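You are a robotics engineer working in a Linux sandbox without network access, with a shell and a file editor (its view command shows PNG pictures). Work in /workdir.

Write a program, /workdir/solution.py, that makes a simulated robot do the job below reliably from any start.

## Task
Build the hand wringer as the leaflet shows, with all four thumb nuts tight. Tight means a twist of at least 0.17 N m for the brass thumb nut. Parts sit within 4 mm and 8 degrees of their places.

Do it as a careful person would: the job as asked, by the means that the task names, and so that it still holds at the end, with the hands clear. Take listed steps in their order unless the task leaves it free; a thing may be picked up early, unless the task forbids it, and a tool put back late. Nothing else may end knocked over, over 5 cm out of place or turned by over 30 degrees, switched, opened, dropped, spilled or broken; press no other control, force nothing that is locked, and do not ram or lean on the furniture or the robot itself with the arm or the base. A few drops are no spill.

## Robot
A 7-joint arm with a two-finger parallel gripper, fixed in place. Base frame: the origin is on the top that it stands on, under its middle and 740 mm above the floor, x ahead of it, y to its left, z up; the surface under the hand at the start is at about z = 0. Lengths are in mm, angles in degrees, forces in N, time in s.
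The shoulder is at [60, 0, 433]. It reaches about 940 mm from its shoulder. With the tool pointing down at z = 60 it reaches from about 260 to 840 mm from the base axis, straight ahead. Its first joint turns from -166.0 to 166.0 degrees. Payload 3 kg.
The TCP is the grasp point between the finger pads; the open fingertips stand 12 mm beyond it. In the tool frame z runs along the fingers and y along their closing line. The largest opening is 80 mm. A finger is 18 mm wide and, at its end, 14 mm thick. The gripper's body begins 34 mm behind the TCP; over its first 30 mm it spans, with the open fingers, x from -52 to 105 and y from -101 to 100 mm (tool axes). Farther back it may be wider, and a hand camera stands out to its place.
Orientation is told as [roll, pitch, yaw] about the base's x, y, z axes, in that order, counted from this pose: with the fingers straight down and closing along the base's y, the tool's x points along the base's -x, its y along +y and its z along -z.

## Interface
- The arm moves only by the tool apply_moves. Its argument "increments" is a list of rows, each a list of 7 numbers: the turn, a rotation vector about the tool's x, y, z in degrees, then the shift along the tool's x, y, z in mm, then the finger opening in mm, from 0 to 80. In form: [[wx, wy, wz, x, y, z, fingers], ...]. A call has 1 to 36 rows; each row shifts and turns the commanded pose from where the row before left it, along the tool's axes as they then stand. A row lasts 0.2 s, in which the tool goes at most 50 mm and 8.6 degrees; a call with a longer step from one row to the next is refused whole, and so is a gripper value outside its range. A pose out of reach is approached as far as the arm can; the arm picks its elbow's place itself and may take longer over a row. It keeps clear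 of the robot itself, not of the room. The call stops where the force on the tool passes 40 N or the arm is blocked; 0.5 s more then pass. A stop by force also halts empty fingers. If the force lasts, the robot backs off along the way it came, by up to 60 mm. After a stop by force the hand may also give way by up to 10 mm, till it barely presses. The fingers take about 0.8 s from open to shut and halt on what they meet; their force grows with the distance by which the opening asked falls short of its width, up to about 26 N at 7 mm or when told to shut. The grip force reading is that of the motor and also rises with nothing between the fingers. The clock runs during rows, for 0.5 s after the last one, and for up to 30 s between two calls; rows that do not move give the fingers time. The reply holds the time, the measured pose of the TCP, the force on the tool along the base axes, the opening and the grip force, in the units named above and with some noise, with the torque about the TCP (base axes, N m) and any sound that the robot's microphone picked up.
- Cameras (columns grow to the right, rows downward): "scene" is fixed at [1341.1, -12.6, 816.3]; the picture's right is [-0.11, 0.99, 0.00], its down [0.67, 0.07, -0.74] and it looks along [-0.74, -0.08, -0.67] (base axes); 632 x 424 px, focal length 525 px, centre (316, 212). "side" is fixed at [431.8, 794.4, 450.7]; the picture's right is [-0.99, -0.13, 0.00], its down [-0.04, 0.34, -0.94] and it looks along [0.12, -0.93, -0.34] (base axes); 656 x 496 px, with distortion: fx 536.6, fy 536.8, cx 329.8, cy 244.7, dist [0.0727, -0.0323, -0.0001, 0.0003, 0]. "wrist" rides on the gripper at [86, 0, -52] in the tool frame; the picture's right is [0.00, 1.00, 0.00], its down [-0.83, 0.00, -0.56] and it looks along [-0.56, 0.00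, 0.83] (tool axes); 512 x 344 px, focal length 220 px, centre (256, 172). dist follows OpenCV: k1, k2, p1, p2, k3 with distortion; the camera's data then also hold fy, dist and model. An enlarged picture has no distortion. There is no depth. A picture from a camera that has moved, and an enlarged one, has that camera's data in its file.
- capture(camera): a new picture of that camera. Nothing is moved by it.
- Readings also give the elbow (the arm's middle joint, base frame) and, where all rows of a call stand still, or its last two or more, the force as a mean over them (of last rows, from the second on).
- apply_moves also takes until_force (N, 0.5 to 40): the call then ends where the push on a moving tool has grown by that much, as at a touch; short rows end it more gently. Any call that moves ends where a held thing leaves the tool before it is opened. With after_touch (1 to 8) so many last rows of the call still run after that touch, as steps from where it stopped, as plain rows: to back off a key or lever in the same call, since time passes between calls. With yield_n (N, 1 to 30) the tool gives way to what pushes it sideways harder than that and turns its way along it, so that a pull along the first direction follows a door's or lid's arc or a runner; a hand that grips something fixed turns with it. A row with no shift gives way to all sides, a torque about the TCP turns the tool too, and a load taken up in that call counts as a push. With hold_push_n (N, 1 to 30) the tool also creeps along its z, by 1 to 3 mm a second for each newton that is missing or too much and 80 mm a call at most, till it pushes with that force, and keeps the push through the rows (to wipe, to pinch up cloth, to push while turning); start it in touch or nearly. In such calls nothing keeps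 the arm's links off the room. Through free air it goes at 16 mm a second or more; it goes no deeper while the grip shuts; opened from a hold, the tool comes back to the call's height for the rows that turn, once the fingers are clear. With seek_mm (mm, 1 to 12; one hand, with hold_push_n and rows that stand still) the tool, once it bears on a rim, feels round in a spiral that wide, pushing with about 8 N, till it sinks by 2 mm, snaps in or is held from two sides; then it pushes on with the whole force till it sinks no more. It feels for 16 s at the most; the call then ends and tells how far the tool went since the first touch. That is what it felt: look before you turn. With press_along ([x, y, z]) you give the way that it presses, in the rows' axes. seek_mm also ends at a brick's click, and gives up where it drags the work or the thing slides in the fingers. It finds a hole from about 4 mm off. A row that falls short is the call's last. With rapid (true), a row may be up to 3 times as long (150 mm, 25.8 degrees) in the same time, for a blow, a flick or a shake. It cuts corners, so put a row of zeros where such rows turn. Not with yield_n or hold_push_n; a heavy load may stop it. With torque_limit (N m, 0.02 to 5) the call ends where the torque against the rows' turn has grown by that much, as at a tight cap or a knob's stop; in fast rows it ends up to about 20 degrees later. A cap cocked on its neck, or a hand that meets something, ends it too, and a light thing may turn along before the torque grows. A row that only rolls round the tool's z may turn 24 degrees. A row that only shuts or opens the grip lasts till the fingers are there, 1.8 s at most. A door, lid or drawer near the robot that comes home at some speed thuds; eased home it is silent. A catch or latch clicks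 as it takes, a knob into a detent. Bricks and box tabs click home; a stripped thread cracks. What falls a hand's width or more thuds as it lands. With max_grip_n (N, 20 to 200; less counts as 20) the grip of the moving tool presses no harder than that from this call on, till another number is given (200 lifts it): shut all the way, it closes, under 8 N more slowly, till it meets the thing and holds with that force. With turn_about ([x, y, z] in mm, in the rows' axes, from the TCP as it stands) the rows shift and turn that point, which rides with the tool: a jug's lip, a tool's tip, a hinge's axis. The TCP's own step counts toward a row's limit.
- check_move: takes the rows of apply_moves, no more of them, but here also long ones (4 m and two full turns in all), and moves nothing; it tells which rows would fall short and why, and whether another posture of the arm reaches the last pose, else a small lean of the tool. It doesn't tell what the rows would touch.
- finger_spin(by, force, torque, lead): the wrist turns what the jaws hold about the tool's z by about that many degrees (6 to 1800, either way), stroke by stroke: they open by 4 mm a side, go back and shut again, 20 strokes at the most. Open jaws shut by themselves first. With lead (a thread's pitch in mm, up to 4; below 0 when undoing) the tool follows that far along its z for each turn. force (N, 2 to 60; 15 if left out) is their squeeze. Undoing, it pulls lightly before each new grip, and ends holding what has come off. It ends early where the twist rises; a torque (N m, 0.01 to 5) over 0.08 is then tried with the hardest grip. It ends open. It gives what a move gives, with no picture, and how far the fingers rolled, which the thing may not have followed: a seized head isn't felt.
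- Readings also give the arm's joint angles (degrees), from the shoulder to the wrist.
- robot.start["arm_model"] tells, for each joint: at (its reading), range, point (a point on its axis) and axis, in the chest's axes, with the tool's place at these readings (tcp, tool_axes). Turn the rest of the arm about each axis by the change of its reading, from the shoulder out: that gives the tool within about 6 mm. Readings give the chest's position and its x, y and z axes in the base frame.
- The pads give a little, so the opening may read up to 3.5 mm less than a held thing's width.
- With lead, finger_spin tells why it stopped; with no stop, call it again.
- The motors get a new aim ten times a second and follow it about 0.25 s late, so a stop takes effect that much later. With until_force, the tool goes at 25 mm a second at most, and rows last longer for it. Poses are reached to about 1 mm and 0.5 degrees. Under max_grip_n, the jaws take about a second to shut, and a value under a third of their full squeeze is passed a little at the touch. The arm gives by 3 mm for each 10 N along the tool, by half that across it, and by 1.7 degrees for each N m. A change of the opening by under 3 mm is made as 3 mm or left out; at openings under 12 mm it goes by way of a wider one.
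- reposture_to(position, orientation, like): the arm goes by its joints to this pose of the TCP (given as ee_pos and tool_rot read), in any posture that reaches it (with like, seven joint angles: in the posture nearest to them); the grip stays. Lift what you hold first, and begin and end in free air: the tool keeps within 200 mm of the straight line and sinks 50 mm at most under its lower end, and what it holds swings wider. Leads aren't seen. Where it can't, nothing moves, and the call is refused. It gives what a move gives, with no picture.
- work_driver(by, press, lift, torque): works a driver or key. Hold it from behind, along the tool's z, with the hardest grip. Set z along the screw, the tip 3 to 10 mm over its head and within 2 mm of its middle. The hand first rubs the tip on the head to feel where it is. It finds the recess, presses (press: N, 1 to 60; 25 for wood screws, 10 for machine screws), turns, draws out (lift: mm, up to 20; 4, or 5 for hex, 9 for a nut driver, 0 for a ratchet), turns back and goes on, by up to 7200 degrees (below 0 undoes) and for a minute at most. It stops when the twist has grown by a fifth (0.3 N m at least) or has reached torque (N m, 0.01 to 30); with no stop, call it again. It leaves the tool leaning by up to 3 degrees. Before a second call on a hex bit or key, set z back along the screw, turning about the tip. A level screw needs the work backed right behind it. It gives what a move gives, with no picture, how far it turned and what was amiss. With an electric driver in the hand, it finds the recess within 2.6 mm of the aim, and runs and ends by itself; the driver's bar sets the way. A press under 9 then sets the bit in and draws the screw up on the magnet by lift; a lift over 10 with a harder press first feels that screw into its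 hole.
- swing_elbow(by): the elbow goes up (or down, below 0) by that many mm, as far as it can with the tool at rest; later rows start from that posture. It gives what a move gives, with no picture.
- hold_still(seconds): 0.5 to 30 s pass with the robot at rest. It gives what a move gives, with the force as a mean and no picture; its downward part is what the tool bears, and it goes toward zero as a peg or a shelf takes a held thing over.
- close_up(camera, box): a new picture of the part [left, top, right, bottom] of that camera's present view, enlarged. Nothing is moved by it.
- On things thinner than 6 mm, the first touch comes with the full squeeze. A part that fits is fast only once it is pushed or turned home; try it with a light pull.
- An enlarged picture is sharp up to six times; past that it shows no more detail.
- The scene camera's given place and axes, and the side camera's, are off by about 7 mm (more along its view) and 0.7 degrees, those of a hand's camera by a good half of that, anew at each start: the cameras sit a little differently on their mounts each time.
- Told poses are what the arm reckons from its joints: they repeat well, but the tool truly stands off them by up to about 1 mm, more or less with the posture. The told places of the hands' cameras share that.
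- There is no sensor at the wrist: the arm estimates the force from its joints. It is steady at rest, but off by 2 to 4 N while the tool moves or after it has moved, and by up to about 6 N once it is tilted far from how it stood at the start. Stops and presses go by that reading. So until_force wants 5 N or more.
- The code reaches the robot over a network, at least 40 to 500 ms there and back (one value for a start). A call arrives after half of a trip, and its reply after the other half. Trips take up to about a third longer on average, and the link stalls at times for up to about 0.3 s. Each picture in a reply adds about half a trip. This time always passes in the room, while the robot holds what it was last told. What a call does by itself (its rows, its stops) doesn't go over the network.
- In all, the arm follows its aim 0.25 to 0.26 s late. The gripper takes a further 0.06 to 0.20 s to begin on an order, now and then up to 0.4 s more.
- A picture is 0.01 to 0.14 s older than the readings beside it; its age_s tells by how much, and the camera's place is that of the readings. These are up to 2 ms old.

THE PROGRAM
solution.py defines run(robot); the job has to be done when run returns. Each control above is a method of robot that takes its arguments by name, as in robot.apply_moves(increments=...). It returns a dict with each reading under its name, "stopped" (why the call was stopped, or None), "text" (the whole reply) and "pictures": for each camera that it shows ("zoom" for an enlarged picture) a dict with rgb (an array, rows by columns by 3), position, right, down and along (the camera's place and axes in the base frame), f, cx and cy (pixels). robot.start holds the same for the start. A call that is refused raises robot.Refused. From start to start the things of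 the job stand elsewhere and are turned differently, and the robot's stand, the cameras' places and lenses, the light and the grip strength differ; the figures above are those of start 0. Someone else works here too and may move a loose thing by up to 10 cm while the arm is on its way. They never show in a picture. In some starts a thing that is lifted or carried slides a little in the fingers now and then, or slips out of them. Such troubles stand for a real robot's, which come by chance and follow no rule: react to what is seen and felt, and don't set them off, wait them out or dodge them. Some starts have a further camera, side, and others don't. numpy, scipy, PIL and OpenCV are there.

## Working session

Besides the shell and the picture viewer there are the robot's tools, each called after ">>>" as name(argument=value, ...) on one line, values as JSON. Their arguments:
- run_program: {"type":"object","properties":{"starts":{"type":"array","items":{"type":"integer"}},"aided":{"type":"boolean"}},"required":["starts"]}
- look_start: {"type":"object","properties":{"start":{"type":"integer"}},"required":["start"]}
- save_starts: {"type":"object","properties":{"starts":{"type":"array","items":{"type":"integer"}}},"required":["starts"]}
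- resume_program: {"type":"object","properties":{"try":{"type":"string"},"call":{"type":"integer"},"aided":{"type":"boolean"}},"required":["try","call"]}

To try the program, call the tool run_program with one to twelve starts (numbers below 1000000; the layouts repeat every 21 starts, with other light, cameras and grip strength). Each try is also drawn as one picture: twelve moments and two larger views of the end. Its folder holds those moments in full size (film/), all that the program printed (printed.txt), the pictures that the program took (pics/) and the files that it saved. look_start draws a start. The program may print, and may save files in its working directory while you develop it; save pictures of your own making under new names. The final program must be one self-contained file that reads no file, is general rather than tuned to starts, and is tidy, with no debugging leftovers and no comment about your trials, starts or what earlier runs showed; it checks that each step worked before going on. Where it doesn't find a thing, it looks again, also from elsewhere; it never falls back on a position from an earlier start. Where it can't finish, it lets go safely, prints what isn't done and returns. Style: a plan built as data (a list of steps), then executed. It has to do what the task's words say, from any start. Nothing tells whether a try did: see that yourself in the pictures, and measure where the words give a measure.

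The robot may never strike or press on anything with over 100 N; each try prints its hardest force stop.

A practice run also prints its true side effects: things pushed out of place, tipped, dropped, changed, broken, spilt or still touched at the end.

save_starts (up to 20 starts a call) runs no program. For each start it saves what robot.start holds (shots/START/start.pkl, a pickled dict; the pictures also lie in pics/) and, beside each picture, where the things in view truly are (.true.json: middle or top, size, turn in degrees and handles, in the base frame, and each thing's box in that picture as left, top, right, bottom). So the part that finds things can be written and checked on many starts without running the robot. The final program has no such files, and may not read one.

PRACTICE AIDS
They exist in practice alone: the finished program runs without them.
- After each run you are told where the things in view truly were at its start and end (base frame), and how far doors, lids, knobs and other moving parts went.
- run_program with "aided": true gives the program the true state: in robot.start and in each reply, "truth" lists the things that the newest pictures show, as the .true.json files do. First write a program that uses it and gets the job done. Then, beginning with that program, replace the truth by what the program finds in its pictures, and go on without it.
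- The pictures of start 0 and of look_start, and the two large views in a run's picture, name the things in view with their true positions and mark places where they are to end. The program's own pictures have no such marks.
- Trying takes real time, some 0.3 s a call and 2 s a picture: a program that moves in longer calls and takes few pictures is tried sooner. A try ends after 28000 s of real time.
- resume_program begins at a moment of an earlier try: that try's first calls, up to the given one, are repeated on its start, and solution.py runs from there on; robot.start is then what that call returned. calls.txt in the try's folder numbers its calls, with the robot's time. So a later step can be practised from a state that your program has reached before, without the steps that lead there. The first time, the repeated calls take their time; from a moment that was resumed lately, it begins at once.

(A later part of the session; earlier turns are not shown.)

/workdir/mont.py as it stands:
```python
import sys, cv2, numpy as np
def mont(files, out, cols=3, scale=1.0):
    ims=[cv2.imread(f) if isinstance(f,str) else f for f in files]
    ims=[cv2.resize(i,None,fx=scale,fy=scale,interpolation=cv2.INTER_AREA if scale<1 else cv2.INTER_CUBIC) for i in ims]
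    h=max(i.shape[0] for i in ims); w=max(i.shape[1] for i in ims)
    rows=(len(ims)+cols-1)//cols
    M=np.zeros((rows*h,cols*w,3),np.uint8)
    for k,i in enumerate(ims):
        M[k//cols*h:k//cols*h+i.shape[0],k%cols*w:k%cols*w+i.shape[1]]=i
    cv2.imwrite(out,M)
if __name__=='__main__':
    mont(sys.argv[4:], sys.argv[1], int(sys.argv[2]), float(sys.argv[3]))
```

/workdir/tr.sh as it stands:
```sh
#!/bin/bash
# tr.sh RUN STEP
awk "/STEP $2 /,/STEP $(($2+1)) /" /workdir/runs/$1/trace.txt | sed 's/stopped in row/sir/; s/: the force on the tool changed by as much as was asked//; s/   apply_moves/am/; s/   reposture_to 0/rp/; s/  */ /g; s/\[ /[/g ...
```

```bash
cd /workdir; ./tr.sh 069_start144 16 | tail -70; cat runs/069_start144/printed.txt | tail -20; cat debug.py
```

```text
[1085] fit 281 feed board pic 237 score 0.88 at [634.31 -167.79 19. ] yaw -44.3 d [0.08 0.15 0.19] [0. 0.08 -0.01] 0.1s
[1085] fit 282 feed board pic 237 score 0.88 at [634.31 -167.79 19.09] yaw -44.3 d [-0. 0.1 0. ] [0. -0. -0.02] 0.1s
[1086] am 5 t1971 [631. -171.4 101.8] [-0.3 0. -44.4] F [-0.2 -0.2 3.6] w 22.1 g 0.2 q [-15 41 -1 114 2 26 27] 
[1087] am 15 10.0 t1975 [631.2 -170.9 29.8] [-0.3 0. -44.4] F [-1.8 0.4 4.5] w 22.1 g 0.1 q [-15 51 -1 109 2 20 26] 
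[1088] am 1 t1976 [631.1 -170.9 29.8] [-0.3 0. -44.4] F [-1.9 0.6 5.4] w 9.9 g 31.9 q [-15 51 -1 109 2 20 26] 
[1089] am 7 25 t1978 [631. -170.8 59.9] [-0.3 0. -44.4] F [0.3 1.3 1.7] w 9.9 g 32.4 q [-15 46 -1 111 2 22 26] 
[1090] am 11 t1981 [630.9 -170.8 215. ] [-0.3 0. -44.4] F [0.5 -0.5 2.6] w 9.9 g 32.5 q [-14 26 -3 117 2 37 27] 
[1091] rp t1986 [640.9 -183.5 215.5] [0.1 0.2 135.9] F [0.6 -0.2 1. ] w 9.9 g 31.7 q [-20 28 3 114 -2 38 -152] 
[1092] am 13 t1989 [640.9 -183. 103.5] [0.1 0.2 135.9] F [-1.5 -2.4 3.5] w 0.0 g 25.2 q [-19 42 1 111 -2 27 -152] sir 10: the held thing left the tool 
[1092] SETBACK the feed board has slipped out of the jaws
[1093] am 6 15 t1990 [640.7 -182.5 128.4] [0.1 0.2 135.9] F [0.4 -0.6 1. ] w 0.0 g 24.9 q [-19 38 2 112 -2 29 -152] 
[1094] rp t1992 [681.9 -187.7 272. ] [0.2 20.2 163.4] F [-0.4 -0.9 1.1] w 0.0 g 24.8 q [-17 23 0 120 -1 17 -179] 
[1097] rp t1995 [717.1 -200.8 201.3] [-0.1 0.1 163.2] F [-0.7 0.1 4.2] w 0.0 g 24.5 q [-18 40 1 94 -1 45 -180] 
[1100] rp t1999 [619.6 -253.5 201.8] [-0.1 0.1 73. ] F [1.5 0.6 1.1] w 0.0 g 24.9 q [-25 30 1 113 -1 37 -97] 
[1103] rp t2004 [567.2 -155.8 201.3] [-0.1 -0.2 -17.2] F [0.7 0.7 3.9] w 0.0 g 24.8 q [-15 20 -2 131 1 29 -1] 
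[1105] examine 283 feed board 3 score 0.87 [645. -178.6 19.4] up [-0. 1. -0.] 4s
[1105] truth feed board [644.0, -179.0, 19.0] tilt 90
[1106] am 1 t2011 [567.1 -155.9 201.2] [-0.1 -0.1 -17.1] F [0.8 0.7 3.9] w 22.1 g 0.0 q [-15 20 -2 131 1 29 -1] 
[1107] rp t2013 [645.1 -178.1 149.4] [-0.1 0. -46.5] F [-0.5 -0.6 3. ] w 22.1 g 0.0 q [-17 36 0 112 0 32 30] 
[1109] fit 284 feed board pic 242 score 0.89 at [648.58 -175.17 19.02] yaw -46.3 d [0.01 0.17 0.18] [0. 0.09 -0.01] 0.1s
[1109] fit 285 feed board pic 242 score 0.89 at [648.55 -175.14 19.14] yaw -46.3 d [-0.04 0.12 -0. ] [0. -0. -0.02] 0.1s
[1110] am 5 t2016 [645.1 -178.1 102.4] [0. -0.1 -46.3] F [0.4 -1. 3.8] w 22.1 g 0.0 q [-17 42 0 110 0 27 29] 
[1111] am 15 10.0 t2019 [645.3 -178.1 29.7] [0. -0.1 -46.3] F [-1.4 -0.6 3.2] w 22.1 g 0.1 q [-17 52 0 105 0 22 29] 
[1112] am 1 t2020 [645.2 -178.1 29.7] [0. -0.1 -46.3] F [-1.5 -0.4 4. ] w 9.9 g 32.1 q [-17 52 0 105 0 22 29] 
[1113] am 7 25 t2022 [645.9 -177.9 60.2] [0. -0.1 -46.3] F [0.2 0. 1.9] w 9.9 g 31.6 q [-16 48 0 108 0 24 29] 
[1114] am 11 t2025 [646.1 -178.7 215. ] [0. 0. -46.3] F [0.8 -2.1 0.7] w 9.9 g 31.8 q [-16 28 -1 114 1 38 29] 
[1115] rp t2027 [645.8 -175.4 215.3] [0. 0. -13.5] F [0.1 -2.2 1.3] w 0.0 g 25.1 q [-16 28 0 114 0 38 -3] the held thing left the tool 
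[1115] SETBACK the feed board has slipped out of the jaws
[1116] am 6 15 t2029 [645.3 -175.2 240.9] [0. 0. -13.5] F [0.2 -1. 1.6] w 0.0 g 25.0 q [-16 25 0 114 0 41 -3] 
[1117] rp t2031 [619.8 -157.8 271.3] [-0.2 19.9 -15.7] F [-0.1 -0.8 3.2] w 0.0 g 25.5 q [-15 28 -1 102 0 71 0] 
[1120] rp t2034 [574.8 -124.9 200.9] [-0.1 -0.2 -13.5] F [0. -1.9 3.6] w 0.0 g 24.4 q [-14 20 0 132 0 29 0] 
[1123] rp t2039 [669.1 -65.6 200.6] [0. 0. -103.6] F [-0.2 -1. 3. ] w 0.0 g 25.2 q [-6 30 0 113 0 37 97] 
[1126] rp t2046 [634. -218.6 199.8] [0.1 0. 76.4] F [0.5 -1.1 2.8] w 0.0 g 25.1 q [-21 30 0 113 0 37 -97] 
[1128] examine 286 feed board 3 score 0.92 [658.8 -145.6 5.4] up [-0. -0.01 1. ] 4s
[1128] truth feed board [659.0, -146.0, 5.0] tilt 0
[1129] am 1 t2052 [634. -218.6 199.9] [0.1 0. 76.3] F [0.4 -1.1 2.8] w 49.6 g 0.0 q [-21 30 0 113 0 37 -97] 
[1130] rp t2055 [658.4 -145.4 134.9] [0.2 -0.1 163. ] F [-0.6 -0.4 2.4] w 49.6 g 0.1 q [-14 38 0 111 -1 31 -176] 
[1132] fit 287 feed board pic 247 score 0.93 at [659.42 -145.37 0.44] yaw -17.1 d [0.52 0.39 0.74] [0. 0.04 -0.05] 0.1s
[1132] fit 288 feed board pic 247 score 0.93 at [659.45 -145.38 0.67] yaw -17.1 d [0.03 -0. 0.23] [0. -0.01 0. ] 0.1s
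[1133] am 5 t2058 [659.1 -144.7 87. ] [0.2 0. 162.9] F [-0.1 -1.7 3.4] w 49.6 g 0.0 q [-14 45 1 108 -2 27 -175] 
[1134] am 15 10.0 t2062 [659.5 -145.3 14.9] [0.2 -0.1 162.9] F [1.9 0.3 3.4] w 49.6 g 0.0 q [-14 55 0 102 -1 22 -176] 
[1135] am 1 t2063 [659.5 -145.4 15.1] [0.2 0. 162.9] F [1.9 0.2 3.3] w 37.1 g 32.4 q [-14 55 0 102 -1 22 -176] 
[1136] am 6 25 t2065 [659. -145.4 45.4] [0.2 -0.1 162.9] F [-1.6 -1.2 3.1] w 37.1 g 32.5 q [-14 51 1 105 -2 24 -175] 
[1137] rp t2067 [554.5 -207.1 215.3] [13.1 0. 136. ] F [-0.5 -0.6 2.1] w 37.1 g 31.9 q [-21 20 0 126 -19 41 -142] 
[1138] am 3 t2068 [554. -207.5 180.3] [13.1 0. 136. ] F [0.1 -0.4 4. ] w 37.1 g 31.8 q [-20 25 0 125 -20 37 -140] 
[1139] am 6 t2070 [494.7 -268.3 180.1] [13. 0.1 136. ] F [0.5 -0.6 2.7] w 37.1 g 31.9 q [-26 21 -3 132 -22 32 -146] 
[1141] fit 289 feed board pic 248 score 0.85 at [492.64 -269.83 166.13] yaw -44.0 d [-0.77 -0.36 0.62] [-0.11 -0.11 0.04] 0.0s
[1141] fit 290 feed board pic 248 score 0.86 at [492.67 -269.81 166.29] yaw -44.0 d [-0.75 -0.36 0.79] [-0.18 -0.13 0.04] 0.1s
[1141] fit 291 feed board pic 248 score 0.86 at [492.66 -269.84 166.31] yaw -44.0 d [0. -0.03 0.01] [-0.01 -0. 0.02] 0.1s
[1142] fit 292 frame pic 249 score 0.80 at [514.42 -248.42 0.07] yaw 135.8 d [0.01 -0.07 0.07] [-0.03 -0. 0.02] 0.4s
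[1143] am 9 t2074 [554.9 -207.6 176.5] [12.7 -0.3 135.9] F [0.3 -1.1 3.1] w 37.1 g 31.7 q [-21 25 0 125 -20 37 -140] 
[1144] am 20 10.0 t2079 [555.3 -206.7 80.1] [12.7 -0.2 136. ] F [-0.4 -0.6 2.5] w 37.1 g 32.5 q [-20 39 -2 121 -23 27 -136] 
[1146] fit 293 feed board pic 250 score 0.88 at [552.83 -208.02 65.57] yaw -44.0 d [-0.31 -0.08 -0.05] [-0.01 0.02 0.04] 0.1s
[1146] fit 294 feed board pic 250 score 0.88 at [552.8 -208.01 65.55] yaw -44.0 d [-0.34 -0.08 -0.07] [-0.03 0.02 0.04] 0.2s
[1146] fit 295 feed board pic 250 score 0.88 at [552.79 -208.01 65.54] yaw -44.0 d [-0.01 -0.01 -0.01] [0.01 0. 0. ] 0.2s
[1147] am 1 t2082 [555.1 -207.7 74.8] [13. 0.1 135.4] F [0.7 -1. 3.7] w 37.1 g 32.5 q [-19 40 -2 120 -24 27 -135] 
[1148] am 8 12 t2084 [555. -208.2 68.7] [13.1 -0.3 135.3] F [0.2 -2.5 8.7] w 37.1 g 32.5 q [-20 41 -2 120 -24 27 -135] 
[1148] release feed board [-0.24 0.55 6.54]
[1149] am 1 t2085 [554.8 -208.1 68.5] [13.2 -0.4 135.3] F [2. -1.6 4.3] w 43.2 g 0.1 q [-20 41 -2 120 -24 27 -135] 
[1150] am 6 15 t2087 [554.1 -208.8 93.8] [13.2 -0.4 135.3] F [-1. -0.4 3.5] w 43.2 g 0.1 q [-20 37 -1 121 -23 29 -136] 
[1151] am 8 t2089 [553.4 -208.9 200.1] [13.1 -0.4 135.3] F [-2. -1.6 3.2] w 43.2 g 0.0 q [-22 22 2 125 -20 40 -140] 
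[1152] rp t2092 [552.2 -210.4 218.6] [0.3 20.1 66.7] F [0. -0.7 1.1] w 43.2 g 0.1 q [-19 19 -1 128 -32 40 -60] 
[1154] fit 296 frame pic 251 score 0.74 at [514.35 -248.83 -0.13] yaw 135.8 d [-0.24 0.35 -0.13] [-0.03 -0.02 -0.04] 0.6s
[1155] fit 297 feed board pic 252 score 0.91 at [552.09 -209.03 53.5 ] yaw -45.4 d [-0.7 0.87 1.6 ] [-2.23 2.79 -1.1 ] 0.2s
[1155] inspect feed board [0.91 4.01 3.74]
[1156] rp t2097 [551.8 -213.1 218.9] [0.1 20.1 -23.4] F [-0.4 -2.6 5.5] w 43.2 g 0.1 q [-22 26 -2 114 1 61 -1] 
[1158] fit 298 frame pic 253 score 0.70 at [514.44 -248.32 -0.46] yaw 135.9 d [0.29 -0.43 -0.46] [-0.02 -0.01 0.08] 0.5s
[1159] fit 299 feed board pic 254 score 0.94 at [552.4 -208.54 52.54] yaw -45.2 d [-0.44 1. 0.98] [0.27 2.82 -1.13] 0.3s
[1159] inspect feed board [0.94 3.28 3.05]
[1160] am 5 t2101 [551.6 -212.6 280.4] [0.1 20. -23.2] F [0.3 -1.7 1.7] w 43.2 g 0.1 q [-22 20 -2 113 1 68 -1] 
[254 s5] Setback: the upper block has slipped out of the jaws.
[589 s13] Setback: the thumb nut has slipped out of the jaws.
[969 s16] Setback: the feed board has slipped out of the jaws.
[1092 s16] Setback: the feed board has slipped out of the jaws.
[1115 s16] Setback: the feed board has slipped out of the jaws.
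[1160 s16] DONE
[1160 s16] calls 1160 real 2370


# ================================================================ DEBUG (not in the final program)
import pickle, time, traceback, os, sys
np.set_printoptions(precision=2, suppress=True, linewidth=170)
KINDS = {k.name: k for k in (FRAME, RACK, LEAFLET, STAND, TRAY, LOWER_BLOCK, UPPER_BLOCK, CRANK_ROLLER, TOP_ROLLER, BUFFER, YOKE, NUT, BOARD)}
class D:
    calls = 0; truths = []; n = 0; log = []; job = None; pic = None; quiet = 0; f = None
def say(*a):
    if D.f is None: D.f = open('trace.txt', 'w')
    print(f'[{D.calls}]', *a, file=D.f, flush=True)
class Tap:
    def __init__(s, robot): s.r = robot; s.start = robot.start; s.Refused = robot.Refused
    def __getattr__(s, name):
        fn = getattr(s.r, name)
        def call(**k):
            D.calls += 1
            r = fn(**k)
            if r.get('truth') and name in ('capture', 'close_up'): D.truths.append((D.calls, r['truth']))
            if name in ('capture', 'close_up'): D.pic = 0 if D.pic is None else D.pic + 1
            elif name != 'hold_still':
                say('  ', name, len(k.get('increments', ())), k.get('until_force', ''), 't%.0f' % r['t'], np.array(r['ee_pos']), np.array(r['tool_rot']), 'F', np.array(r['wrist_force']), *(('T%.3f' % r['wrist_torque'][2],) if 'torque_limit' in k else ()), 'w', r['width'], 'g', r['gripper_force'], 'q', np.array(r['joint angles']).round().astype(int), (r['stopped'] or '').split('; the commanded')[0], r['text'][r['text'].find('fingers rolled'):].replace('\n', ' ')[:40] if name == 'finger_spin' else '', ' '.join(l for l in r['text'].split('\n') if 'sound' in l.lower() or 'short' in l.lower()))
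            return r
        return call
def dump(job):
    e, a = job.eyes, job.arm
    return dict(arm={k: v for k, v in vars(a).items() if k not in ('robot', 'reply')}, things=[(t.kind.name, t.place, t.seat) for t in job.scene.things],
                eyes=dict(lens=e.lens, mount=e.mount, table=e.table), wide=dict(f=e.wide.f, centre=e.wide.centre, size=e.wide.size),
                job={k: v for k, v in vars(job).items() if k not in ('robot', 'arm', 'scene', 'eyes', 'planner', 'load', 'built')}, calls=D.calls,
                built={PLAN.index(s): job.scene.things.index(t) for s, t in job.built.items()})
def restore(robot, st):
    job = Job.__new__(Job); job.robot = robot; job.load = job.trouble = None; vars(job).update(st['job'])
    a = job.arm = Arm.__new__(Arm); vars(a).update(st['arm']); a.robot = robot; a.mid_roll = (a.low[6] + a.high[6]) / 2
    if robot is not None and 'ee_pos' in robot.start: a.read(robot.start, a.aim)
    job.scene = Scene(a, [Thing(KINDS[n], p, s) for n, p, s in st['things']])
    e = job.eyes = Eyes.__new__(Eyes); vars(e).update(st['eyes']); e.robot, e.arm, e.scene = robot, a, job.scene
    e.wide = View.__new__(View); vars(e.wide).update(st['wide'])
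    job.built = {PLAN[k]: job.scene.things[i] for k, i in st.get('built', {}).items()}
    job.planner = Planner(a, job.scene); D.calls = st['calls']
    return job
_best_fit = best_fit
def overlay(view, shape, place, text):
    im = (255 * (np.ascontiguousarray(view.rgb[:, :, ::-1]) / 255.) ** 0.75).astype(np.uint8)
    for u in view.outline(shape, inverse(view.camera) @ place)[1]: cv2.circle(im, tuple(int(v) for v in np.round(u * 16)), 10, (255, 0, 255), -1, cv2.LINE_AA, 4)
    cv2.putText(im, text, (4, 14), 0, 0.5, (0, 255, 255), 1); return im
def best_fit(shape, view, guesses, *a, **k):
    t0 = time.time(); score, place = _best_fit(shape, view, guesses, *a, **k); views = [view]
    name = next(n for n, kk in KINDS.items() if kk.shape is shape)
    g = guesses[len(guesses) // 2]; d = inverse(g) @ place
    say('fit', D.n, name, 'pic', D.pic, 'score %.2f' % score, 'at', place[:3, 3], 'yaw %.1f' % yaw_of(place), *(('up', place[2, :3]) if len(views) > 1 else ('d', d[:3, 3], spin_of(d))), '%.1fs' % (time.time() - t0))
    os.makedirs('fits', exist_ok=True); cv2.imwrite('fits/%03d.jpg' % D.n, np.hstack([overlay(v, shape, place, '%d %s %.2f' % (D.n, name, score)) for v in views]))
    if len(views) == 1:
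        D.log.append(dict(args=(guesses, a, k), n=D.n, name=name, pic=D.pic, score=score, place=place, guess=g, told=view.told, camera=view.camera,
                      covers=[(next((n for n, kk in KINDS.items() if kk.shape is s), 'hand'), p) for s, p in view.covers], width=D.job.arm.width if D.job else 0,
                      table=D.job.eyes.table if D.job else None))
    D.n += 1
    return score, place
_tumbled, _carve = fit_tumbled, carve
def carve(kind, views, point, scene):
    vs = [dict(rgb=v.rgb, f=v.f, centre=v.centre, camera=v.camera, table=v.table.astype(np.float16), width=D.job.arm.width, covers=[(next((n for n, kk in KINDS.items() if kk.shape is s), 'hand'), p) for s, p in v.covers]) for v in views]
    pickle.dump(dict(kind=kind.name, views=vs, point=point), open('exam%03d_%d.pkl' % (D.n, D.calls), 'wb'))
    r = _carve(kind, views, point, scene)
    if r is None: say('examine', kind.name, 'nothing at', point)
    return r
def fit_tumbled(kind, views, point, *a):
    t0 = time.time(); r = _tumbled(kind, views, point, *a)
    say('examine', D.n, kind.name, len(views), 'score %.2f' % r[0], carry(r[1], kind.shape.middle).round(1), 'up', r[1][2, :3], '%.0fs' % (time.time() - t0))
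    for t in (D.truths[-1][1] if D.truths else []):
        if np.linalg.norm(np.array(t['centre']) - point) < 5 + kind.size / 4: say('   truth', t['name'], t['centre'], 'tilt', t.get('tilt'))
    os.makedirs('fits', exist_ok=True); cv2.imwrite('fits/%03d.jpg' % D.n, np.hstack([overlay(v, kind.shape, r[1], '%d %s %.2f' % (D.n, kind.name, r[0])) for v in views])); D.n += 1
    return r
_cal = Eyes.calibrate
def cal(self, views):
    r = _cal(self, views); say('calibrate', len(views), 'share %.2f' % r, 'mount', self.mount[:3, 3], spin_of(self.mount), 'frame', self.scene.frame.place[:3, 3], yaw_of(self.scene.frame.place)); return r
Eyes.calibrate = cal
_init = Setback.__init__
def sb(self, *a): _init(self, *a); say('SETBACK', *a)
Setback.__init__ = sb
_seated = Eyes.seated
def seated(self, thing):
    r = _seated(self, thing); say('inspect', thing.kind.name, np.array(r)); return r
Eyes.seated = seated
def print(*a, **k):
    if 'file' in k: __builtins__['print'](*a, **k) if isinstance(__builtins__, dict) else __builtins__.print(*a, **k)
    else: sys.stdout.write('[%d s%s] %s\n' % (D.calls, getattr(D, 'k', ''), ' '.join(map(str, a))[:400]))
INJECT = float(os.environ.get('INJ', INJ))
_lift, _tighten = Job.lift, Job.tighten
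D.drops = collections.Counter()
def lift(self):
    _lift(self)
    if not INJECT or D.drops[D.k] or D.rng.random() > INJECT: return
    D.drops[D.k] += 1; arm, rng = self.arm, D.rng
    up = rng.choice([0, 10, 30, 60, 100]); side = np.r_[rng.normal(size=2), 0]
    over = rng.random() < 0.15 and self.load.grip in PLAN[D.k].kind.grips
    if over:
        put = min(self.planner.puts(PLAN[D.k], self.load.grip, [self.load.thing]), key=lambda p: p.cost, default=None)
        if put: self.travel(put.joints); self.move(shifted(arm.tool, 12 * side)); up = 0
    if up: self.move(shifted(arm.tool, up * Z))
    w = arm.width + 3.5; step = arm.tool[:3, :3].T @ (side * (0 if up == 0 else 2.5) + 6 * Z); rv = rng.normal(size=3) * (1.0 if up else 0.3)
    rows = [[*rv.tolist(), *step.tolist(), o] for o in (0, w, w + 1, w + 1, w + 1)] + [[0, 0, 0, 0, 0, 0, 0]] * 3
    say('INJECT', self.load.thing.kind.name, 'up', up, 'over', over); print('inject', self.load.thing.kind.name, up, 'over' * bool(over))
    arm.read(self.robot.apply_moves(increments=rows))
    if arm.width > 3: arm.jaws(w + 5); arm.jaws(0)
    arm.jaws(0); self.check(None)
Job.lift = lift
def tighten(self, step):
    if not INJECT: return _tighten(self, step)
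Job.tighten = tighten
_resists = Arm.resists
def resists(self, torque):
    r = _resists(self, torque); t1 = self.reply['wrist_torque'][2]; self.settle(); say('twist', r, t1, self.reply['wrist_torque'][2], 'g', self.reply['gripper_force']); return r
Arm.resists = resists
_itw = Planner.in_the_way
def itw(self, *a):
    pickle.dump(dump(D.job), open(f'stateR{D.calls}.pkl', 'wb')); r = _itw(self, *a); say('in_the_way', r and r.kind.name); return r
if __name__ != 'x' and UPTO != 99: Planner.in_the_way = itw
_run = run
def run(robot):
    tap = Tap(robot); t0 = time.time(); D.rng = np.random.default_rng(int(robot.start['pictures']['wrist']['rgb'].sum()) if robot.start.get('pictures', {}).get('wrist') else 0)
    try:
        if RESUME:
            job = D.job = restore(tap, pickle.load(open(f'/workdir/runs/{RESUME[0]}/state{RESUME[1]}.pkl', 'rb')))
        else:
            job = D.job = Job(tap)
            if not job.persist(job.orient): return
        for k in range(RESUME[1] if RESUME else 0, UPTO + 1):
            if k == len(PLAN): job.persist(job.finish); print('DONE'); break
            pickle.dump(dump(job), open(f'state{k}.pkl', 'wb')); step = PLAN[k]; D.k = k
            if k == UPTO: break
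            say('STEP', k, step, 'real %.0f' % (time.time() - t0))
            if not (job.persist(job.fit, step) and (not step.thread or job.persist(job.tighten, step))): print('GAVE UP'); job.persist(job.finish); break
    except Exception:
        say(traceback.format_exc()); print(traceback.format_exc()[-300:])
    finally:
        pickle.dump(D.log, open('log.pkl', 'wb')); pickle.dump(D.truths, open('truths.pkl', 'wb')); print('calls', D.calls, 'real %.0f' % (time.time() - t0))
_let_go = Job.let_go
def let_go(self, place):
    say('release', self.load.thing.kind.name, (inverse(self.scene.frame.place)[:3, :3] @ (self.arm.tool @ self.load.in_hand - place)[:3, 3]))
    _let_go(self, place)
Job.let_go = let_go
```

```bash
cd /workdir; cat src/60_plan.py; sed -n 1,140p src/20_parts.py
```

```text
# ---------------------------------------------------------------- the plan, and how to take and to put a part

class Step(NamedTuple):
    """A part and its seat on the frame.

    It first meets the frame at the height entry and is let go at the height release, or up to slack higher,
    leaning outward by lean; it then has to be seen within play of its seat. A part that would hide the frame is first
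    held aside by so much. A nut is then turned down its thread, which is so many mm long.
    """
    kind: Kind
    seat: tuple
    entry: float
    release: float
    slack: float
    lean: float = 0.0
    aside: float = 0.0
    thread: float = 0.0
    play: float = 3.5

    def __str__(self):
        return f"{self.kind.name} at {self.seat[:2]}"


PLAN = [
    Step(TRAY, (0, 0, 10), 14, 10.5, 4.5, aside=-75, play=1.7),
    *(Step(LOWER_BLOCK, (a * 112, 0, 20), 125, 90, 28) for a in SIDES),
    Step(CRANK_ROLLER, (0, 0, 46), 139, 46, 14, aside=-50),
    Step(TOP_ROLLER, (0, 0, 82), 139, 82, 14, aside=-50),
    *(Step(UPPER_BLOCK, (a * 112, 0, 94), 125, 95.5, 12) for a in SIDES),
    *(Step(BUFFER, (a * 112, 0, 108), 125, 108, 6) for a in SIDES),
    *(Step(YOKE, (a * 112, 0, 125.2), 150, 125.2, 12) for a in SIDES),
    *(Step(NUT, (a * 112, b * 25, 141.2), 150, 141.5, 6, thread=6) for b in SIDES for a in SIDES),
    *(Step(BOARD, (0, b * 54, 48), 58, 53, 3.2, -b * 13, -b * 85) for b in SIDES[::-1]),
]
LIFT = 30.0
RACK_PLAY = 38.0  # how far from its place the rack may be left


class Take(NamedTuple):
    """How a thing is taken: the grip, the opening of the jaws and the posture above it."""
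    cost: float
    thing: Thing
    grip: Grip
    opening: float
    joints: np.ndarray


class Put(NamedTuple):
    """How a part is built in: its turn on the frame and the posture above the frame."""
    cost: float
    turn: float
    joints: np.ndarray


class Nudge(NamedTuple):
    """How a thing is slid under the finger tips: the tool's pose on it, the opening, the shift and the posture above it."""
    tool: np.ndarray
    opening: float
    shift: np.ndarray
    joints: np.ndarray


def standoff(kind):
    """The shift of the tool from a grip back to where the camera sees the whole part."""
    return pose((0, 0, -120 if kind.size > 100 else -65))


def clear_height(kind):
    """The height at which a part passes over the studs."""
    return STUD_TOP + 15 - kind.shape.corners[0, 2]


def unrolled(kind, grip):
    """The turn with which a part goes in: the top roller may go in at any roll, so the hand stands upright."""
    return grip.upright @ inverse(grip.tool) if kind is TOP_ROLLER else np.eye(4)


@contextlib.contextmanager
def supposing(things, motion):
    """Moves things in thought, for the time of a with block."""
    places = [thing.place for thing in things]
    for thing in things:
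        thing.place = motion @ thing.place
    try:
        yield
    finally:
        for thing, place in zip(things, places):
            thing.place = place


class Planner:
    """Chooses grips and postures that the arm reaches without touching anything.

    failed lists the poses of grips that did not do, nudged from where and which way things have been slid.
    """

    def __init__(self, arm, scene):
        self.arm, self.scene = arm, scene
        self.failed, self.nudged = [], []

    def beside(self, more=(), without=()):
        """A planner for the scene with some things added and some left out."""
        return Planner(self.arm, Scene(self.arm, [t for t in self.scene.things if t not in without] + list(more)))

    def over_seat(self, step, turn, height):
        """The place of a part on its way into its seat."""
        x, y, _ = step.seat
        return self.scene.frame.place @ twist((x, y, height, step.lean, 0, 0)) @ flat(0, 0, 0, turn)

    def follow(self, tools, opening, skip):
        """The cost of going through these poses and the posture at the last one, or None."""
        if any(self.scene.gap(hand_shape(round(opening)), tool, skip) < 1.2 for tool in tools[1:]):
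            return None
        cost, joints = 0.0, None
        for tool in tools:
            joints = self.arm.posture(tool) if joints is None else self.arm.solve(tool, joints)
            if joints is None or self.scene.elbow_room(joints) < 8:
                return None
            play = np.minimum(joints - self.arm.low, self.arm.high - joints)
            if play[6] < 4:
                return None
            cost += np.maximum(0, 12 - play).sum()
        return cost, joints

    @contextlib.contextmanager
    def trying(self, take):
        """Notes a grip as failed if the with block meets a setback."""
        tool = take.thing.place @ take.grip.tool
        try:
            yield
        except Setback:
            self.failed.append(tool)
            raise

    def toll(self, tool):
        """What a pose of the tool costs for being like those that have failed."""
        return sum(20 * (abs(tool[:3, 1] @ other[:3, 1]) > 0.9) + 25 * (sum(apart(tool, other)) < 6)
                   for other in self.failed if apart(tool, other)[0] < 30)

    def take(self, thing, grip):
        tool = thing.place @ grip.tool
        toll = self.toll(tool)
        for play in (12, 8, 5) if toll < 90 else ():
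            opening = min(80.0, grip.width + play)
            hand = hand_shape(round(opening))
            fitting = carry(tool, hand.hull)[:, 2].min() > 1.5 and hand.gap(thing.kind.shape, inverse(grip.tool), 1) > 0
            if fitting and (gap := self.scene.gap(hand, tool, [thing], table=False)) > 2:
                above = tool @ standoff(thing.kind)
                way = self.follow([tool, shifted(tool, LIFT * Z), between(tool, above, 0.5), above], opening, [thing])
                cost = grip.cost + 3 * max(0, 8 - gap) + 2 * (12 - play) + toll
                take = way and Take(cost + way[0], thing, grip, opening, way[1])
                return take if take and (not grip.swivel or self.turnover(take)) else None
        return None

    def best_take(self, thing, grips):
        best = None
        for grip in sorted(grips, key=lambda grip: grip.cost):
            take = self.take(thing, grip) if best is None or grip.cost < best.cost else None
            if take and (best is None or take.cost < best.cost):
                best = take
        return best

    def any_take(self, thing):
        """The best way to take a thing that is only to be laid elsewhere, or None."""
        kind = thing.kind
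        return self.best_take(thing, kind.grips) or self.best_take(thing, HAULS if kind in ROLLERS else holds(kind))

    def puts(self, step, grip, skip):
        """The ways to build in a part that is held with this grip."""
        opening = grip.width + 5
        for turn in np.arange(0, 360, step.kind.period or 15):
            tools = [self.over_seat(step, turn, height) @ unrolled(step.kind, grip) @ grip.tool
                     for height in (step.release, step.entry + 5, clear_height(step.kind))]
            gap = self.scene.gap(hand_shape(round(opening)), tools[0], skip)
            way = gap > 0.7 and self.follow(tools, opening, skip)
            if way:
                yield Put(way[0] + 3 * max(0, 5 - gap), turn, way[1])

    def ways(self, step):
        """The best way to take a loose part that also lets the arm build it in, or None."""
        things, best, known = self.scene.loose(step.kind), None, {}
        for grip, thing in sorted(itertools.product(step.kind.grips, things), key=lambda pair: pair[0].cost):
            if best and grip.cost >= best.cost:
                break
            take = self.take(thing, grip)
            if take is None:
                continue
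            like = grip if step.kind.period else next(g for g in step.kind.grips if g.pitch == grip.pitch)
            if like not in known:
                known[like] = list(self.puts(step, like, [thing]))
            for put in known[like]:
                turning = abs(take.joints[6] - self.arm.joints[6]) + abs(take.joints[6] - put.joints[6])
                cost = take.cost + put.cost + 0.03 * turning
                if best is None or cost < best.cost:
                    best = take._replace(cost=cost)
        return best

    def haul(self, step, drawn):
        """How to draw the rack on so that the arm gets at the step's roller: a take (None if it stays) and a distance.

        The rack has been drawn toward the robot by drawn so far. Returns None if no distance will do.
        """
        riders = self.scene.riders()
        if not {step.kind, TOP_ROLLER} <= {rider.kind for rider in riders}:
            return None
        top, options = riders[1], []
        for distances in (np.arange(0, 125 - drawn, 5), np.arange(-5, -RACK_PLAY - drawn - 1, -5)):
            for distance in distances:
                with supposing(riders, pose(distance * riders[0].place[:3, 1])):
                    if distance and min(self.scene.gap(t.kind.shape, t.place, riders, table=False) for t in riders) < 5:
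                        break
                    far = abs(drawn + distance) > RACK_PLAY - (4 if distance else 0)
                    toll = (30 if distance else 0) + abs(distance) / 2 + (30 if far else 0)
                    if (far and step.kind is TOP_ROLLER) or any(cost < toll for cost, _ in options):
                        continue
                    take = self.ways(step)
                    if take:
                        options.append((take.cost + toll, distance))
        for share, (_, distance) in itertools.product((1, 0.5), sorted(options)):
            if not distance:
                return None, 0
            for grip in sorted(HAULS, key=lambda grip: grip.cost):
                takes = []
                for part in (0, 1, 0.33, 0.67):
                    with supposing(riders, pose(part * share * distance * riders[0].place[:3, 1])):
                        takes.append(self.take(top, grip) if all(takes) else None)
                if all(takes):
                    return takes[0]._replace(opening=min(take.opening for take in takes)), share * distance
        return None

    def in_the_way(self, step, drawn):
        """A thing that has to be laid elsewhere before the step can be done, or None."""
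        scene, others, riders = self.scene, self.scene.strewn(), self.scene.riders()
        if any(rider.kind is step.kind for rider in riders):
            haul = self.beside(without=others).haul(step, drawn)
            with supposing(riders, pose((haul[1] if haul else 0) * riders[0].place[:3, 1])):
                return next((t for t in others if Scene(self.arm, riders).gap(t.kind.shape, t.place, table=False) < 6), None)
        parts = scene.loose(step.kind)
        for part in parts:
            if self.any_take(part):
                return part
        for part in parts:
            for other in sorted(others, key=lambda t: scene.gap(part.kind.shape, part.place, set(scene.things) - {t}, False))[:5]:
                if other is not part and self.any_take(other) and self.beside(without=[other]).any_take(part):
                    return other
        return None

    def presses(self, thing):
        """Poses and openings in which the shut finger tips or one open finger's bear on a thing's top, the best first."""
        skin, found = carry(thing.place, thing.kind.shape.skin), []
        top = skin[skin[:, 2] > skin[:, 2].max() - 0.5]
        end = top[np.linalg.norm(top - top.mean(0), axis=1).argmax()] - top.mean(0)
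        for share, pitch, side, yaw in itertools.product((0, 0.4, -0.4, 0.8, -0.8), (0, 20, -20, 40), (0, *SIDES), ROUND):
            axes, opening = spin(yaw * Z) @ DOWN @ spin(pitch * Y), 80 * abs(side)
            tool = pose(top.mean(0) + share * end - axes @ (-9 * np.sign(pitch), 47 * side, 12), axes)
            if len(found) < 100 and (gap := self.scene.gap(hand_shape(opening), tool, [thing])) > 2.5:
                found.append((abs(pitch) + 40 * abs(share) + 8 * abs(side) + 3 * max(0, 8 - gap), tool, opening))
        return [press[1:] for press in sorted(found, key=lambda press: press[0])]

    def nudge(self, thing):
        """How to slide a hemmed-in thing to where it can be taken, or else to where it has the most room; or None.

        Tips that lean bear on an edge; they go along that edge, since the thing would roll over under them otherwise.
        """
        def takeable(shift, choice):
            with supposing([thing], pose(0.7 * shift)):
                take = next(filter(None, (self.take(thing, grip) for grip in choice)), None)
            with supposing([thing], pose(shift)):
                return take and self.take(thing, take.grip)

        shape, scene, presses, options = thing.kind.shape, self.scene, self.presses(thing), []
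        room = min(3, scene.gap(shape, thing.place, [thing], table=False) - 0.5)
        for way in (spin(bearing * Z) @ X for bearing in ROUND):
            able = [(tool, opening) for tool, opening in presses if abs(way @ tool[:3, 2]) < 0.15]
            toll = 100 * sum(apart(thing.place, place)[0] < 10 and way @ other > 0.8 for place, other in self.nudged)
            for distance in range(10, 101, 10):
                shift = distance * way
                gap = scene.gap(shape, shifted(thing.place, shift), [thing], table=False)
                able = [(tool, opening) for tool, opening in able
                        if gap > room and scene.gap(hand_shape(opening), shifted(tool, shift), [thing]) > 2.5]
                options += [(distance + toll, gap, shift, able)] * bool(able)
        nearest, freest = sorted(options, key=lambda o: o[0]), sorted(options, key=lambda o: o[0] / 10 - o[1])
        for choice, order in ((thing.kind.grips, nearest), (holds(thing.kind), nearest), (None, freest)):
            for cost, _, shift, able in order:
                if not choice or (cost % 20 == 0 and takeable(shift, choice)):
                    for tool, opening in able:
                        tools = [shifted(tool, shift), tool, *(tool @ pose(-back * Z) for back in (20, 40, 65))]
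                        if way := self.follow(tools, opening, [thing]):
                            self.nudged.append((thing.place, unit(shift)))
                            return Nudge(tool, opening, shift, way[1])
        return None

    def turnover(self, take):
        """The tool's poses that stand the far end of an upturned tray on the frame's base and lay the tray over; or None."""
        grip, frame, tools = take.grip, self.scene.frame.place, []
        across = frame @ flat(0, -26, 11, -90 * np.sign(grip.tool[0, 3]))
        for slope in range(75, -1, -15):
            angle = np.interp(slope, (0, 45, 75), (grip.swivel, -30, 0))
            tools.append(turned(across, -slope * frame[:3, 0], carry(frame, (0, 66, 11))) @ grip.swivelled(angle).tool)
        tools = [shifted(tools[0], LIFT * Z), *tools, shifted(tools[-1], LIFT * Z)]
        return tools if self.follow(tools, grip.width, [take.thing]) else None

    def later(self, kind):
        """A planner for the scene with the frame built up as far as it is when the last part of this kind is taken."""
        last = max(k for k, step in enumerate(PLAN) if step.kind is kind)
        return self.beside(Thing(step.kind, self.over_seat(step, 0, step.seat[2])) for step in PLAN[:last])

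    def astray(self):
        """A part that lies tipped or will be hemmed in by the time that it is needed, and can be taken now; or None."""
        loose = self.scene.strewn() + self.scene.riders()[1:]
        for part in self.scene.strewn():
            later = self.later(part.kind).beside(without=loose)
            if not any(later.take(part, grip) for grip in part.kind.grips) and self.any_take(part):
                return part
        return None

    def spot(self, take, bench):
        """A free place within the bench's outline to lay the thing, where it is easy to take again, or None."""
        thing, frame, riders = take.thing, self.scene.frame.place, self.scene.riders()
        grip = take.grip.swivelled(take.grip.swivel) if take.grip.swivel else take.grip
        kind, later = thing.kind, self.later(thing.kind)
        if self.scene.loose(CRANK_ROLLER) and kind not in (TRAY, LOWER_BLOCK):
            later = later.beside(Thing(t.kind, shifted(t.place, distance * riders[0].place[:3, 1]))
                                 for t in riders for distance in (35, 70))
        next_grips = [other for other in holds(kind) if other.face == grip.face] if grip.left else kind.grips
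        least = min(other.cost for other in next_grips)
        next_grips = sorted((other for other in next_grips if other.cost < least + 12),
                            key=lambda other: -abs(other.tool[:3, 1] @ grip.tool[:3, 1]))[:6]
        lay, rest = laying(kind.shape, grip), lying(kind.shape, FACES[grip.face * bool(grip.left)])
        points = carry(frame, grid((450, 300, 0), 15)) * (1, 1, 0)
        points = points[np.abs(np.linalg.norm(points - self.arm.points[0] * (1, 1, 0), axis=1) - 480) < 220]
        points = points[np.argsort(np.linalg.norm(points - thing.place[:3, 3], axis=1))][3:]
        yaws = (0, 180, 90, 270, 45, 135, 225, 315)
        places = [(flat(x, y, 0, yaw_of(frame) + yaw), None) for x, y, _ in points for yaw in yaws]
        if kind is TRAY:
            places[:0] = [(board.place @ flat(0, 0, 10, yaw), board) for yaw in yaws for board in self.scene.loose(BOARD)]
        for room, (place, under) in itertools.product((24, 14), places):
            corners = carry(place @ lay, kind.shape.corners)[:, :2]
            if not under and ((corners @ bench[:, :2].T + bench[:, 2]).max() > 0
                              or later.scene.gap(kind.shape, place @ lay, [thing], table=False) < room):
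                continue
            if under and later.scene.gap(kind.shape, place, [thing, *self.scene.loose(BOARD)], table=False) < 10:
                continue
            with supposing([thing], place @ lay @ inverse(thing.place)):
                down = self.take(thing, grip)
            with supposing([thing], place @ rest @ inverse(thing.place)):
                again = filter(None, (later.take(thing, other) for other in next_grips))
                if down and down.cost < grip.cost + 55 - room and any(other.cost < least + 48 - room for other in again):
                    return place @ lay
        return None


# ---------------------------------------------------------------- the parts, the hand and the furniture

SIDES = (-1, 1)
STUD_TOP = 150.0
ROLLER_PITCH = 72.0


def frame_shape():
    s = Shape(2.0)
    s.box((-132, 132), (-75, 75), (0, 8))
    s.box((-130, 130), (-73, 73), (8, 10))
    s.rectangle(-131.7, 131.7, -74.7, 74.7, 8.6)
    for a in SIDES:
        s.box((a * 105, a * 119), (-12.4, 12.4), (10, 20), top=True)
        s.line((a * 105, -34, 10), (a * 105, 34, 10))
        s.box((-40, 40), (a * 28.5, a * 32.5), (10, 14))
        s.box((a * 92.5, a * 96.5), (-15, 15), (10, 14))
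        for b in SIDES:
            s.box((a * 105, a * 119), (b * 12.4, b * 34), (10, 122), top=True, uprights=True)
            s.box((a * 106.7, a * 117.3), (b * 14.1, b * 32.3), (121, 125.2), top=True)
            s.rod((a * 112, b * 25, 125.2), 2, 22.8, 3.0)
            s.rod((a * 112, b * 25, 147), 2, 3, 2.0, outline=False)
            s.circle((a * 112, b * 25, STUD_TOP), 2.0)
            s.rod((a * 70, b * 54, 10), 2, 38, 8.1)
            s.circle((a * 70, b * 54, 48), 8.1)
            s.rod((a * 70, b * 54, 48), 2, 7, 3.5)
            s.rod((a * 70, b * 54, 54), 2, 3, 2.6, outline=False)
            s.circle((a * 70, b * 54, 57), 2.6)
    return s


def tray_shape():
    s = Shape(2.0)
    s.box((-90, 90), (-26, 26), (0, 3))
    for a in SIDES:
        s.box((a * 89, a * 92), (-26, 26), (1.5, 13))
        s.box((-90, 90), (a * 25, a * 28), (1.5, 13))
        for x, y, z in ((92.05, 28.05, 13.3), (89.5, 25.5, 13.6), (92.05, 28.05, 1.0)):
            s.line((a * x, -21, z), (a * x, 21, z))
            s.line((-85, a * y, z), (85, a * y, z))
    return s


def block_shape(upper):
    s = Shape(1.0)
    s.bar((-7.45, 7.45), (-12, 12), (0, 14), 0.45, 0.7)
    for a in SIDES:
        s.bar((a * 7.45, a * 11.4), (-17, 17), (3, 14) if upper else (0, 11), 0.45, 0.7)
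    if upper:
        s.rod((0, 0, 14), 2, 6.5, 2.95)
        s.circle((0, 0, 22), 2.25)
    return s


def roller_shape(crank):
    s = Shape(2.0)
    s.rod((-96, 0, 0), 0, 192, 18)
    for a in SIDES:
        s.circle((a * 96, 0, 0), 18, axis=0)
        for start, end, radius in ((97, 104, 14), (104, 118.5, 12)):
            s.rod((a * start, 0, 0), 0, a * (end - start), radius)
            s.circle((a * end, 0, 0), radius, axis=0)
    if crank:
        s.rod((119, 0, 0), 0, 21, 5)
        s.rod((142, 0, 0), 0, 4, 36)
        s.rod((148, 0, -26), 0, 28, 7, outline=False)
        for x, radius in ((140, 34), (142, 36), (146, 36)):
            s.circle((x, 0, 0), radius, axis=0)
    return s


def ring_shape(radius, height, chamfer, hole, hub=0):
    s = Shape(1.0)
    s.rod((0, 0, hub + chamfer), 2, height - hub - 2 * chamfer, radius)
    s.rod((0, 0, hub), 2, height - hub, radius - chamfer, outline=False)
    s.rod((0, 0, 0), 2, height, 6.5, outline=False)
    for r, z in ((radius, hub + chamfer), (radius, height - chamfer), (radius - chamfer, hub), (radius - chamfer, height),
                 (hole, 0), (hole, height), *[(6.5, 0)] * bool(hub)):
        s.circle((0, 0, z), r)
    return s


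def plate_shape(x, y, holes, radius):
    s = Shape(1.5)
    s.box((-x, x), (-y, y), (0.3, 9.9), top=True, uprights=True)
    s.rectangle(-x, x, -y, y, 0.3)
    for a in SIDES:
        s.circle((*(a * np.array(holes)), 10), radius)
    return s


def rack_shape():
    s = Shape()
    s.box((-64, 64), (-8, 8), (0, 12))
    for a in SIDES:
        s.box((a * 64, a * 76), (-62, 62), (0, 22))
        for y in (-62, -17, 10, 55):
            s.box((a * 64, a * 76), (y, y + 7), (22, 35))
    return s


def leaflet_shape():
    """A leaning sheet on a prop; y runs back from its lower edge."""
    s = Shape(5.0)
    corners = [(-210, 0, 2), (210, 0, 2), (210, 151, 263), (-210, 151, 263)]
    for k in range(4):
        s.line(corners[k - 1], corners[k])
    for y in range(0, 150, 10):
        s.box((-210, 210), (y + 10, y + 22), (1.74 * y, 1.74 * y + 17))
    s.box((-210, 210), (163, 165), (0, 260))
    return s


def stand_shape():
    """The robot's own foot and column."""
    s = Shape()
    s.box((-190, 149), (-130, 216), (66, 101))
    s.box((-100, 132), (-95, 95), (101, 125))
    for x, z, length, radius in ((0, 0, 12, 122), (0, 12, 54, 110), (60, 101, 140, 84), (60, 241, 260, 70)):
        s.rod((x, 0, z), 2, length, radius, outline=False)
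    return s


def shoulder_shape():
    """The room in which the robot's shoulder turns."""
    s = Shape()
    s.rod((60, 0, 365), 2, 160, 125, outline=False)
    return s


@functools.cache
def hand_shape(opening, whole=True):
    """The gripper in the tool's frame: its fingers alone, or whole with the camera and the wrist."""
    s = Shape()
    for a in SIDES:
        for inner, outer, z0, z1 in ((0, 14, -6, 12), (8, 18, -10, -5), (10, 21, -14, -10), (12, 24, -18, -14),
                                     (14, 26.5, -34, -18)):
            s.box((-9, 9), (a * (opening / 2 + inner), a * (opening / 2 + outer)), (z0, z1))
```

```bash
cd /workdir; export OMP_NUM_THREADS=1; python3 mont.py v/m.png 2 1.3 runs/069_start144/fits/293.jpg runs/069_start144/fits/297.jpg runs/069_start144/fits/299.jpg runs/069_start144/fits/298.jpg; grep -h "release feed\|inspect feed" runs/069_*/trace.txt
```

```text
[679] release feed board [ 0.3  -0.23  4.82]
[686] inspect feed board [0.93 1.47 1.81]
[707] release feed board [0.1  0.08 4.88]
[714] inspect feed board [0.88 1.29 3.29]
[700] release feed board [ 0.36 -0.38  5.09]
[707] inspect feed board [0.93 1.24 1.41]
[728] release feed board [0.15 0.19 5.03]
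[735] inspect feed board [0.76 0.74 1.52]
[648] release feed board [ 0.06 -0.56  4.95]
[655] inspect feed board [0.92 0.53 3.  ]
[676] release feed board [-0.18 -0.29  4.86]
[683] inspect feed board [0.93 0.41 1.14]
[717] release feed board [-0.19 -0.61  4.61]
[724] inspect feed board [0.94 0.46 1.11]
[745] release feed board [-0.13 -0.28  4.97]
[752] inspect feed board [0.93 0.83 1.7 ]
[677] release feed board [ 0.39 -0.19  4.59]
[684] inspect feed board [0.94 0.73 1.84]
[705] release feed board [0.73 0.18 4.47]
[712] inspect feed board [0.94 0.73 0.83]
[139] release feed board [-0.6   0.02  0.3 ]
[721] release feed board [0.08 0.08 4.75]
[728] inspect feed board [0.94 1.07 1.52]
[749] release feed board [-0.27  0.19  5.17]
[756] inspect feed board [0.93 0.91 2.28]
[673] release feed board [-0.37 -0.5   5.08]
[680] inspect feed board [0.92 1.46 2.21]
[701] release feed board [0.17 0.29 5.2 ]
[708] inspect feed board [0.92 0.53 1.03]
[716] release feed board [-0.12  0.13  4.42]
[723] inspect feed board [0.94 0.39 0.39]
[744] release feed board [-0.22  0.1   5.13]
[751] inspect feed board [0.95 0.51 1.73]
[952] release feed board [-0.41  0.45  4.39]
[959] inspect feed board [0.93 0.32 2.56]
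[974] inspect feed board [ 0.5  15.14  2.15]
[978] inspect feed board [0.39 6.14 4.3 ]
[982] inspect feed board [0.41 6.98 2.38]
[1008] release feed board [-0.3  -0.62  5.79]
[1037] release feed board [-0.25 -0.35 -0.  ]
[1065] release feed board [-0.22 -0.23 -0.18]
[1148] release feed board [-0.24  0.55  6.54]
[1155] inspect feed board [0.91 4.01 3.74]
[1159] inspect feed board [0.94 3.28 3.05]
[715] release feed board [ 0.44 -0.31  4.41]
[722] inspect feed board [0.94 0.39 1.18]
[743] release feed board [0.1  0.49 4.56]
[750] inspect feed board [0.95 0.46 0.89]
[790] release feed board [0.15 0.25 4.64]
[797] inspect feed board [0.94 0.46 1.34]
[840] release feed board [-0.   -0.1   4.82]
[847] inspect feed board [0.93 0.22 0.74]
[792] release feed board [-0.23  0.23  4.79]
[799] inspect feed board [0.94 0.61 1.1 ]
[821] release feed board [-0.3  -0.23  5.26]
[828] inspect feed board [0.93 0.56 0.48]
```

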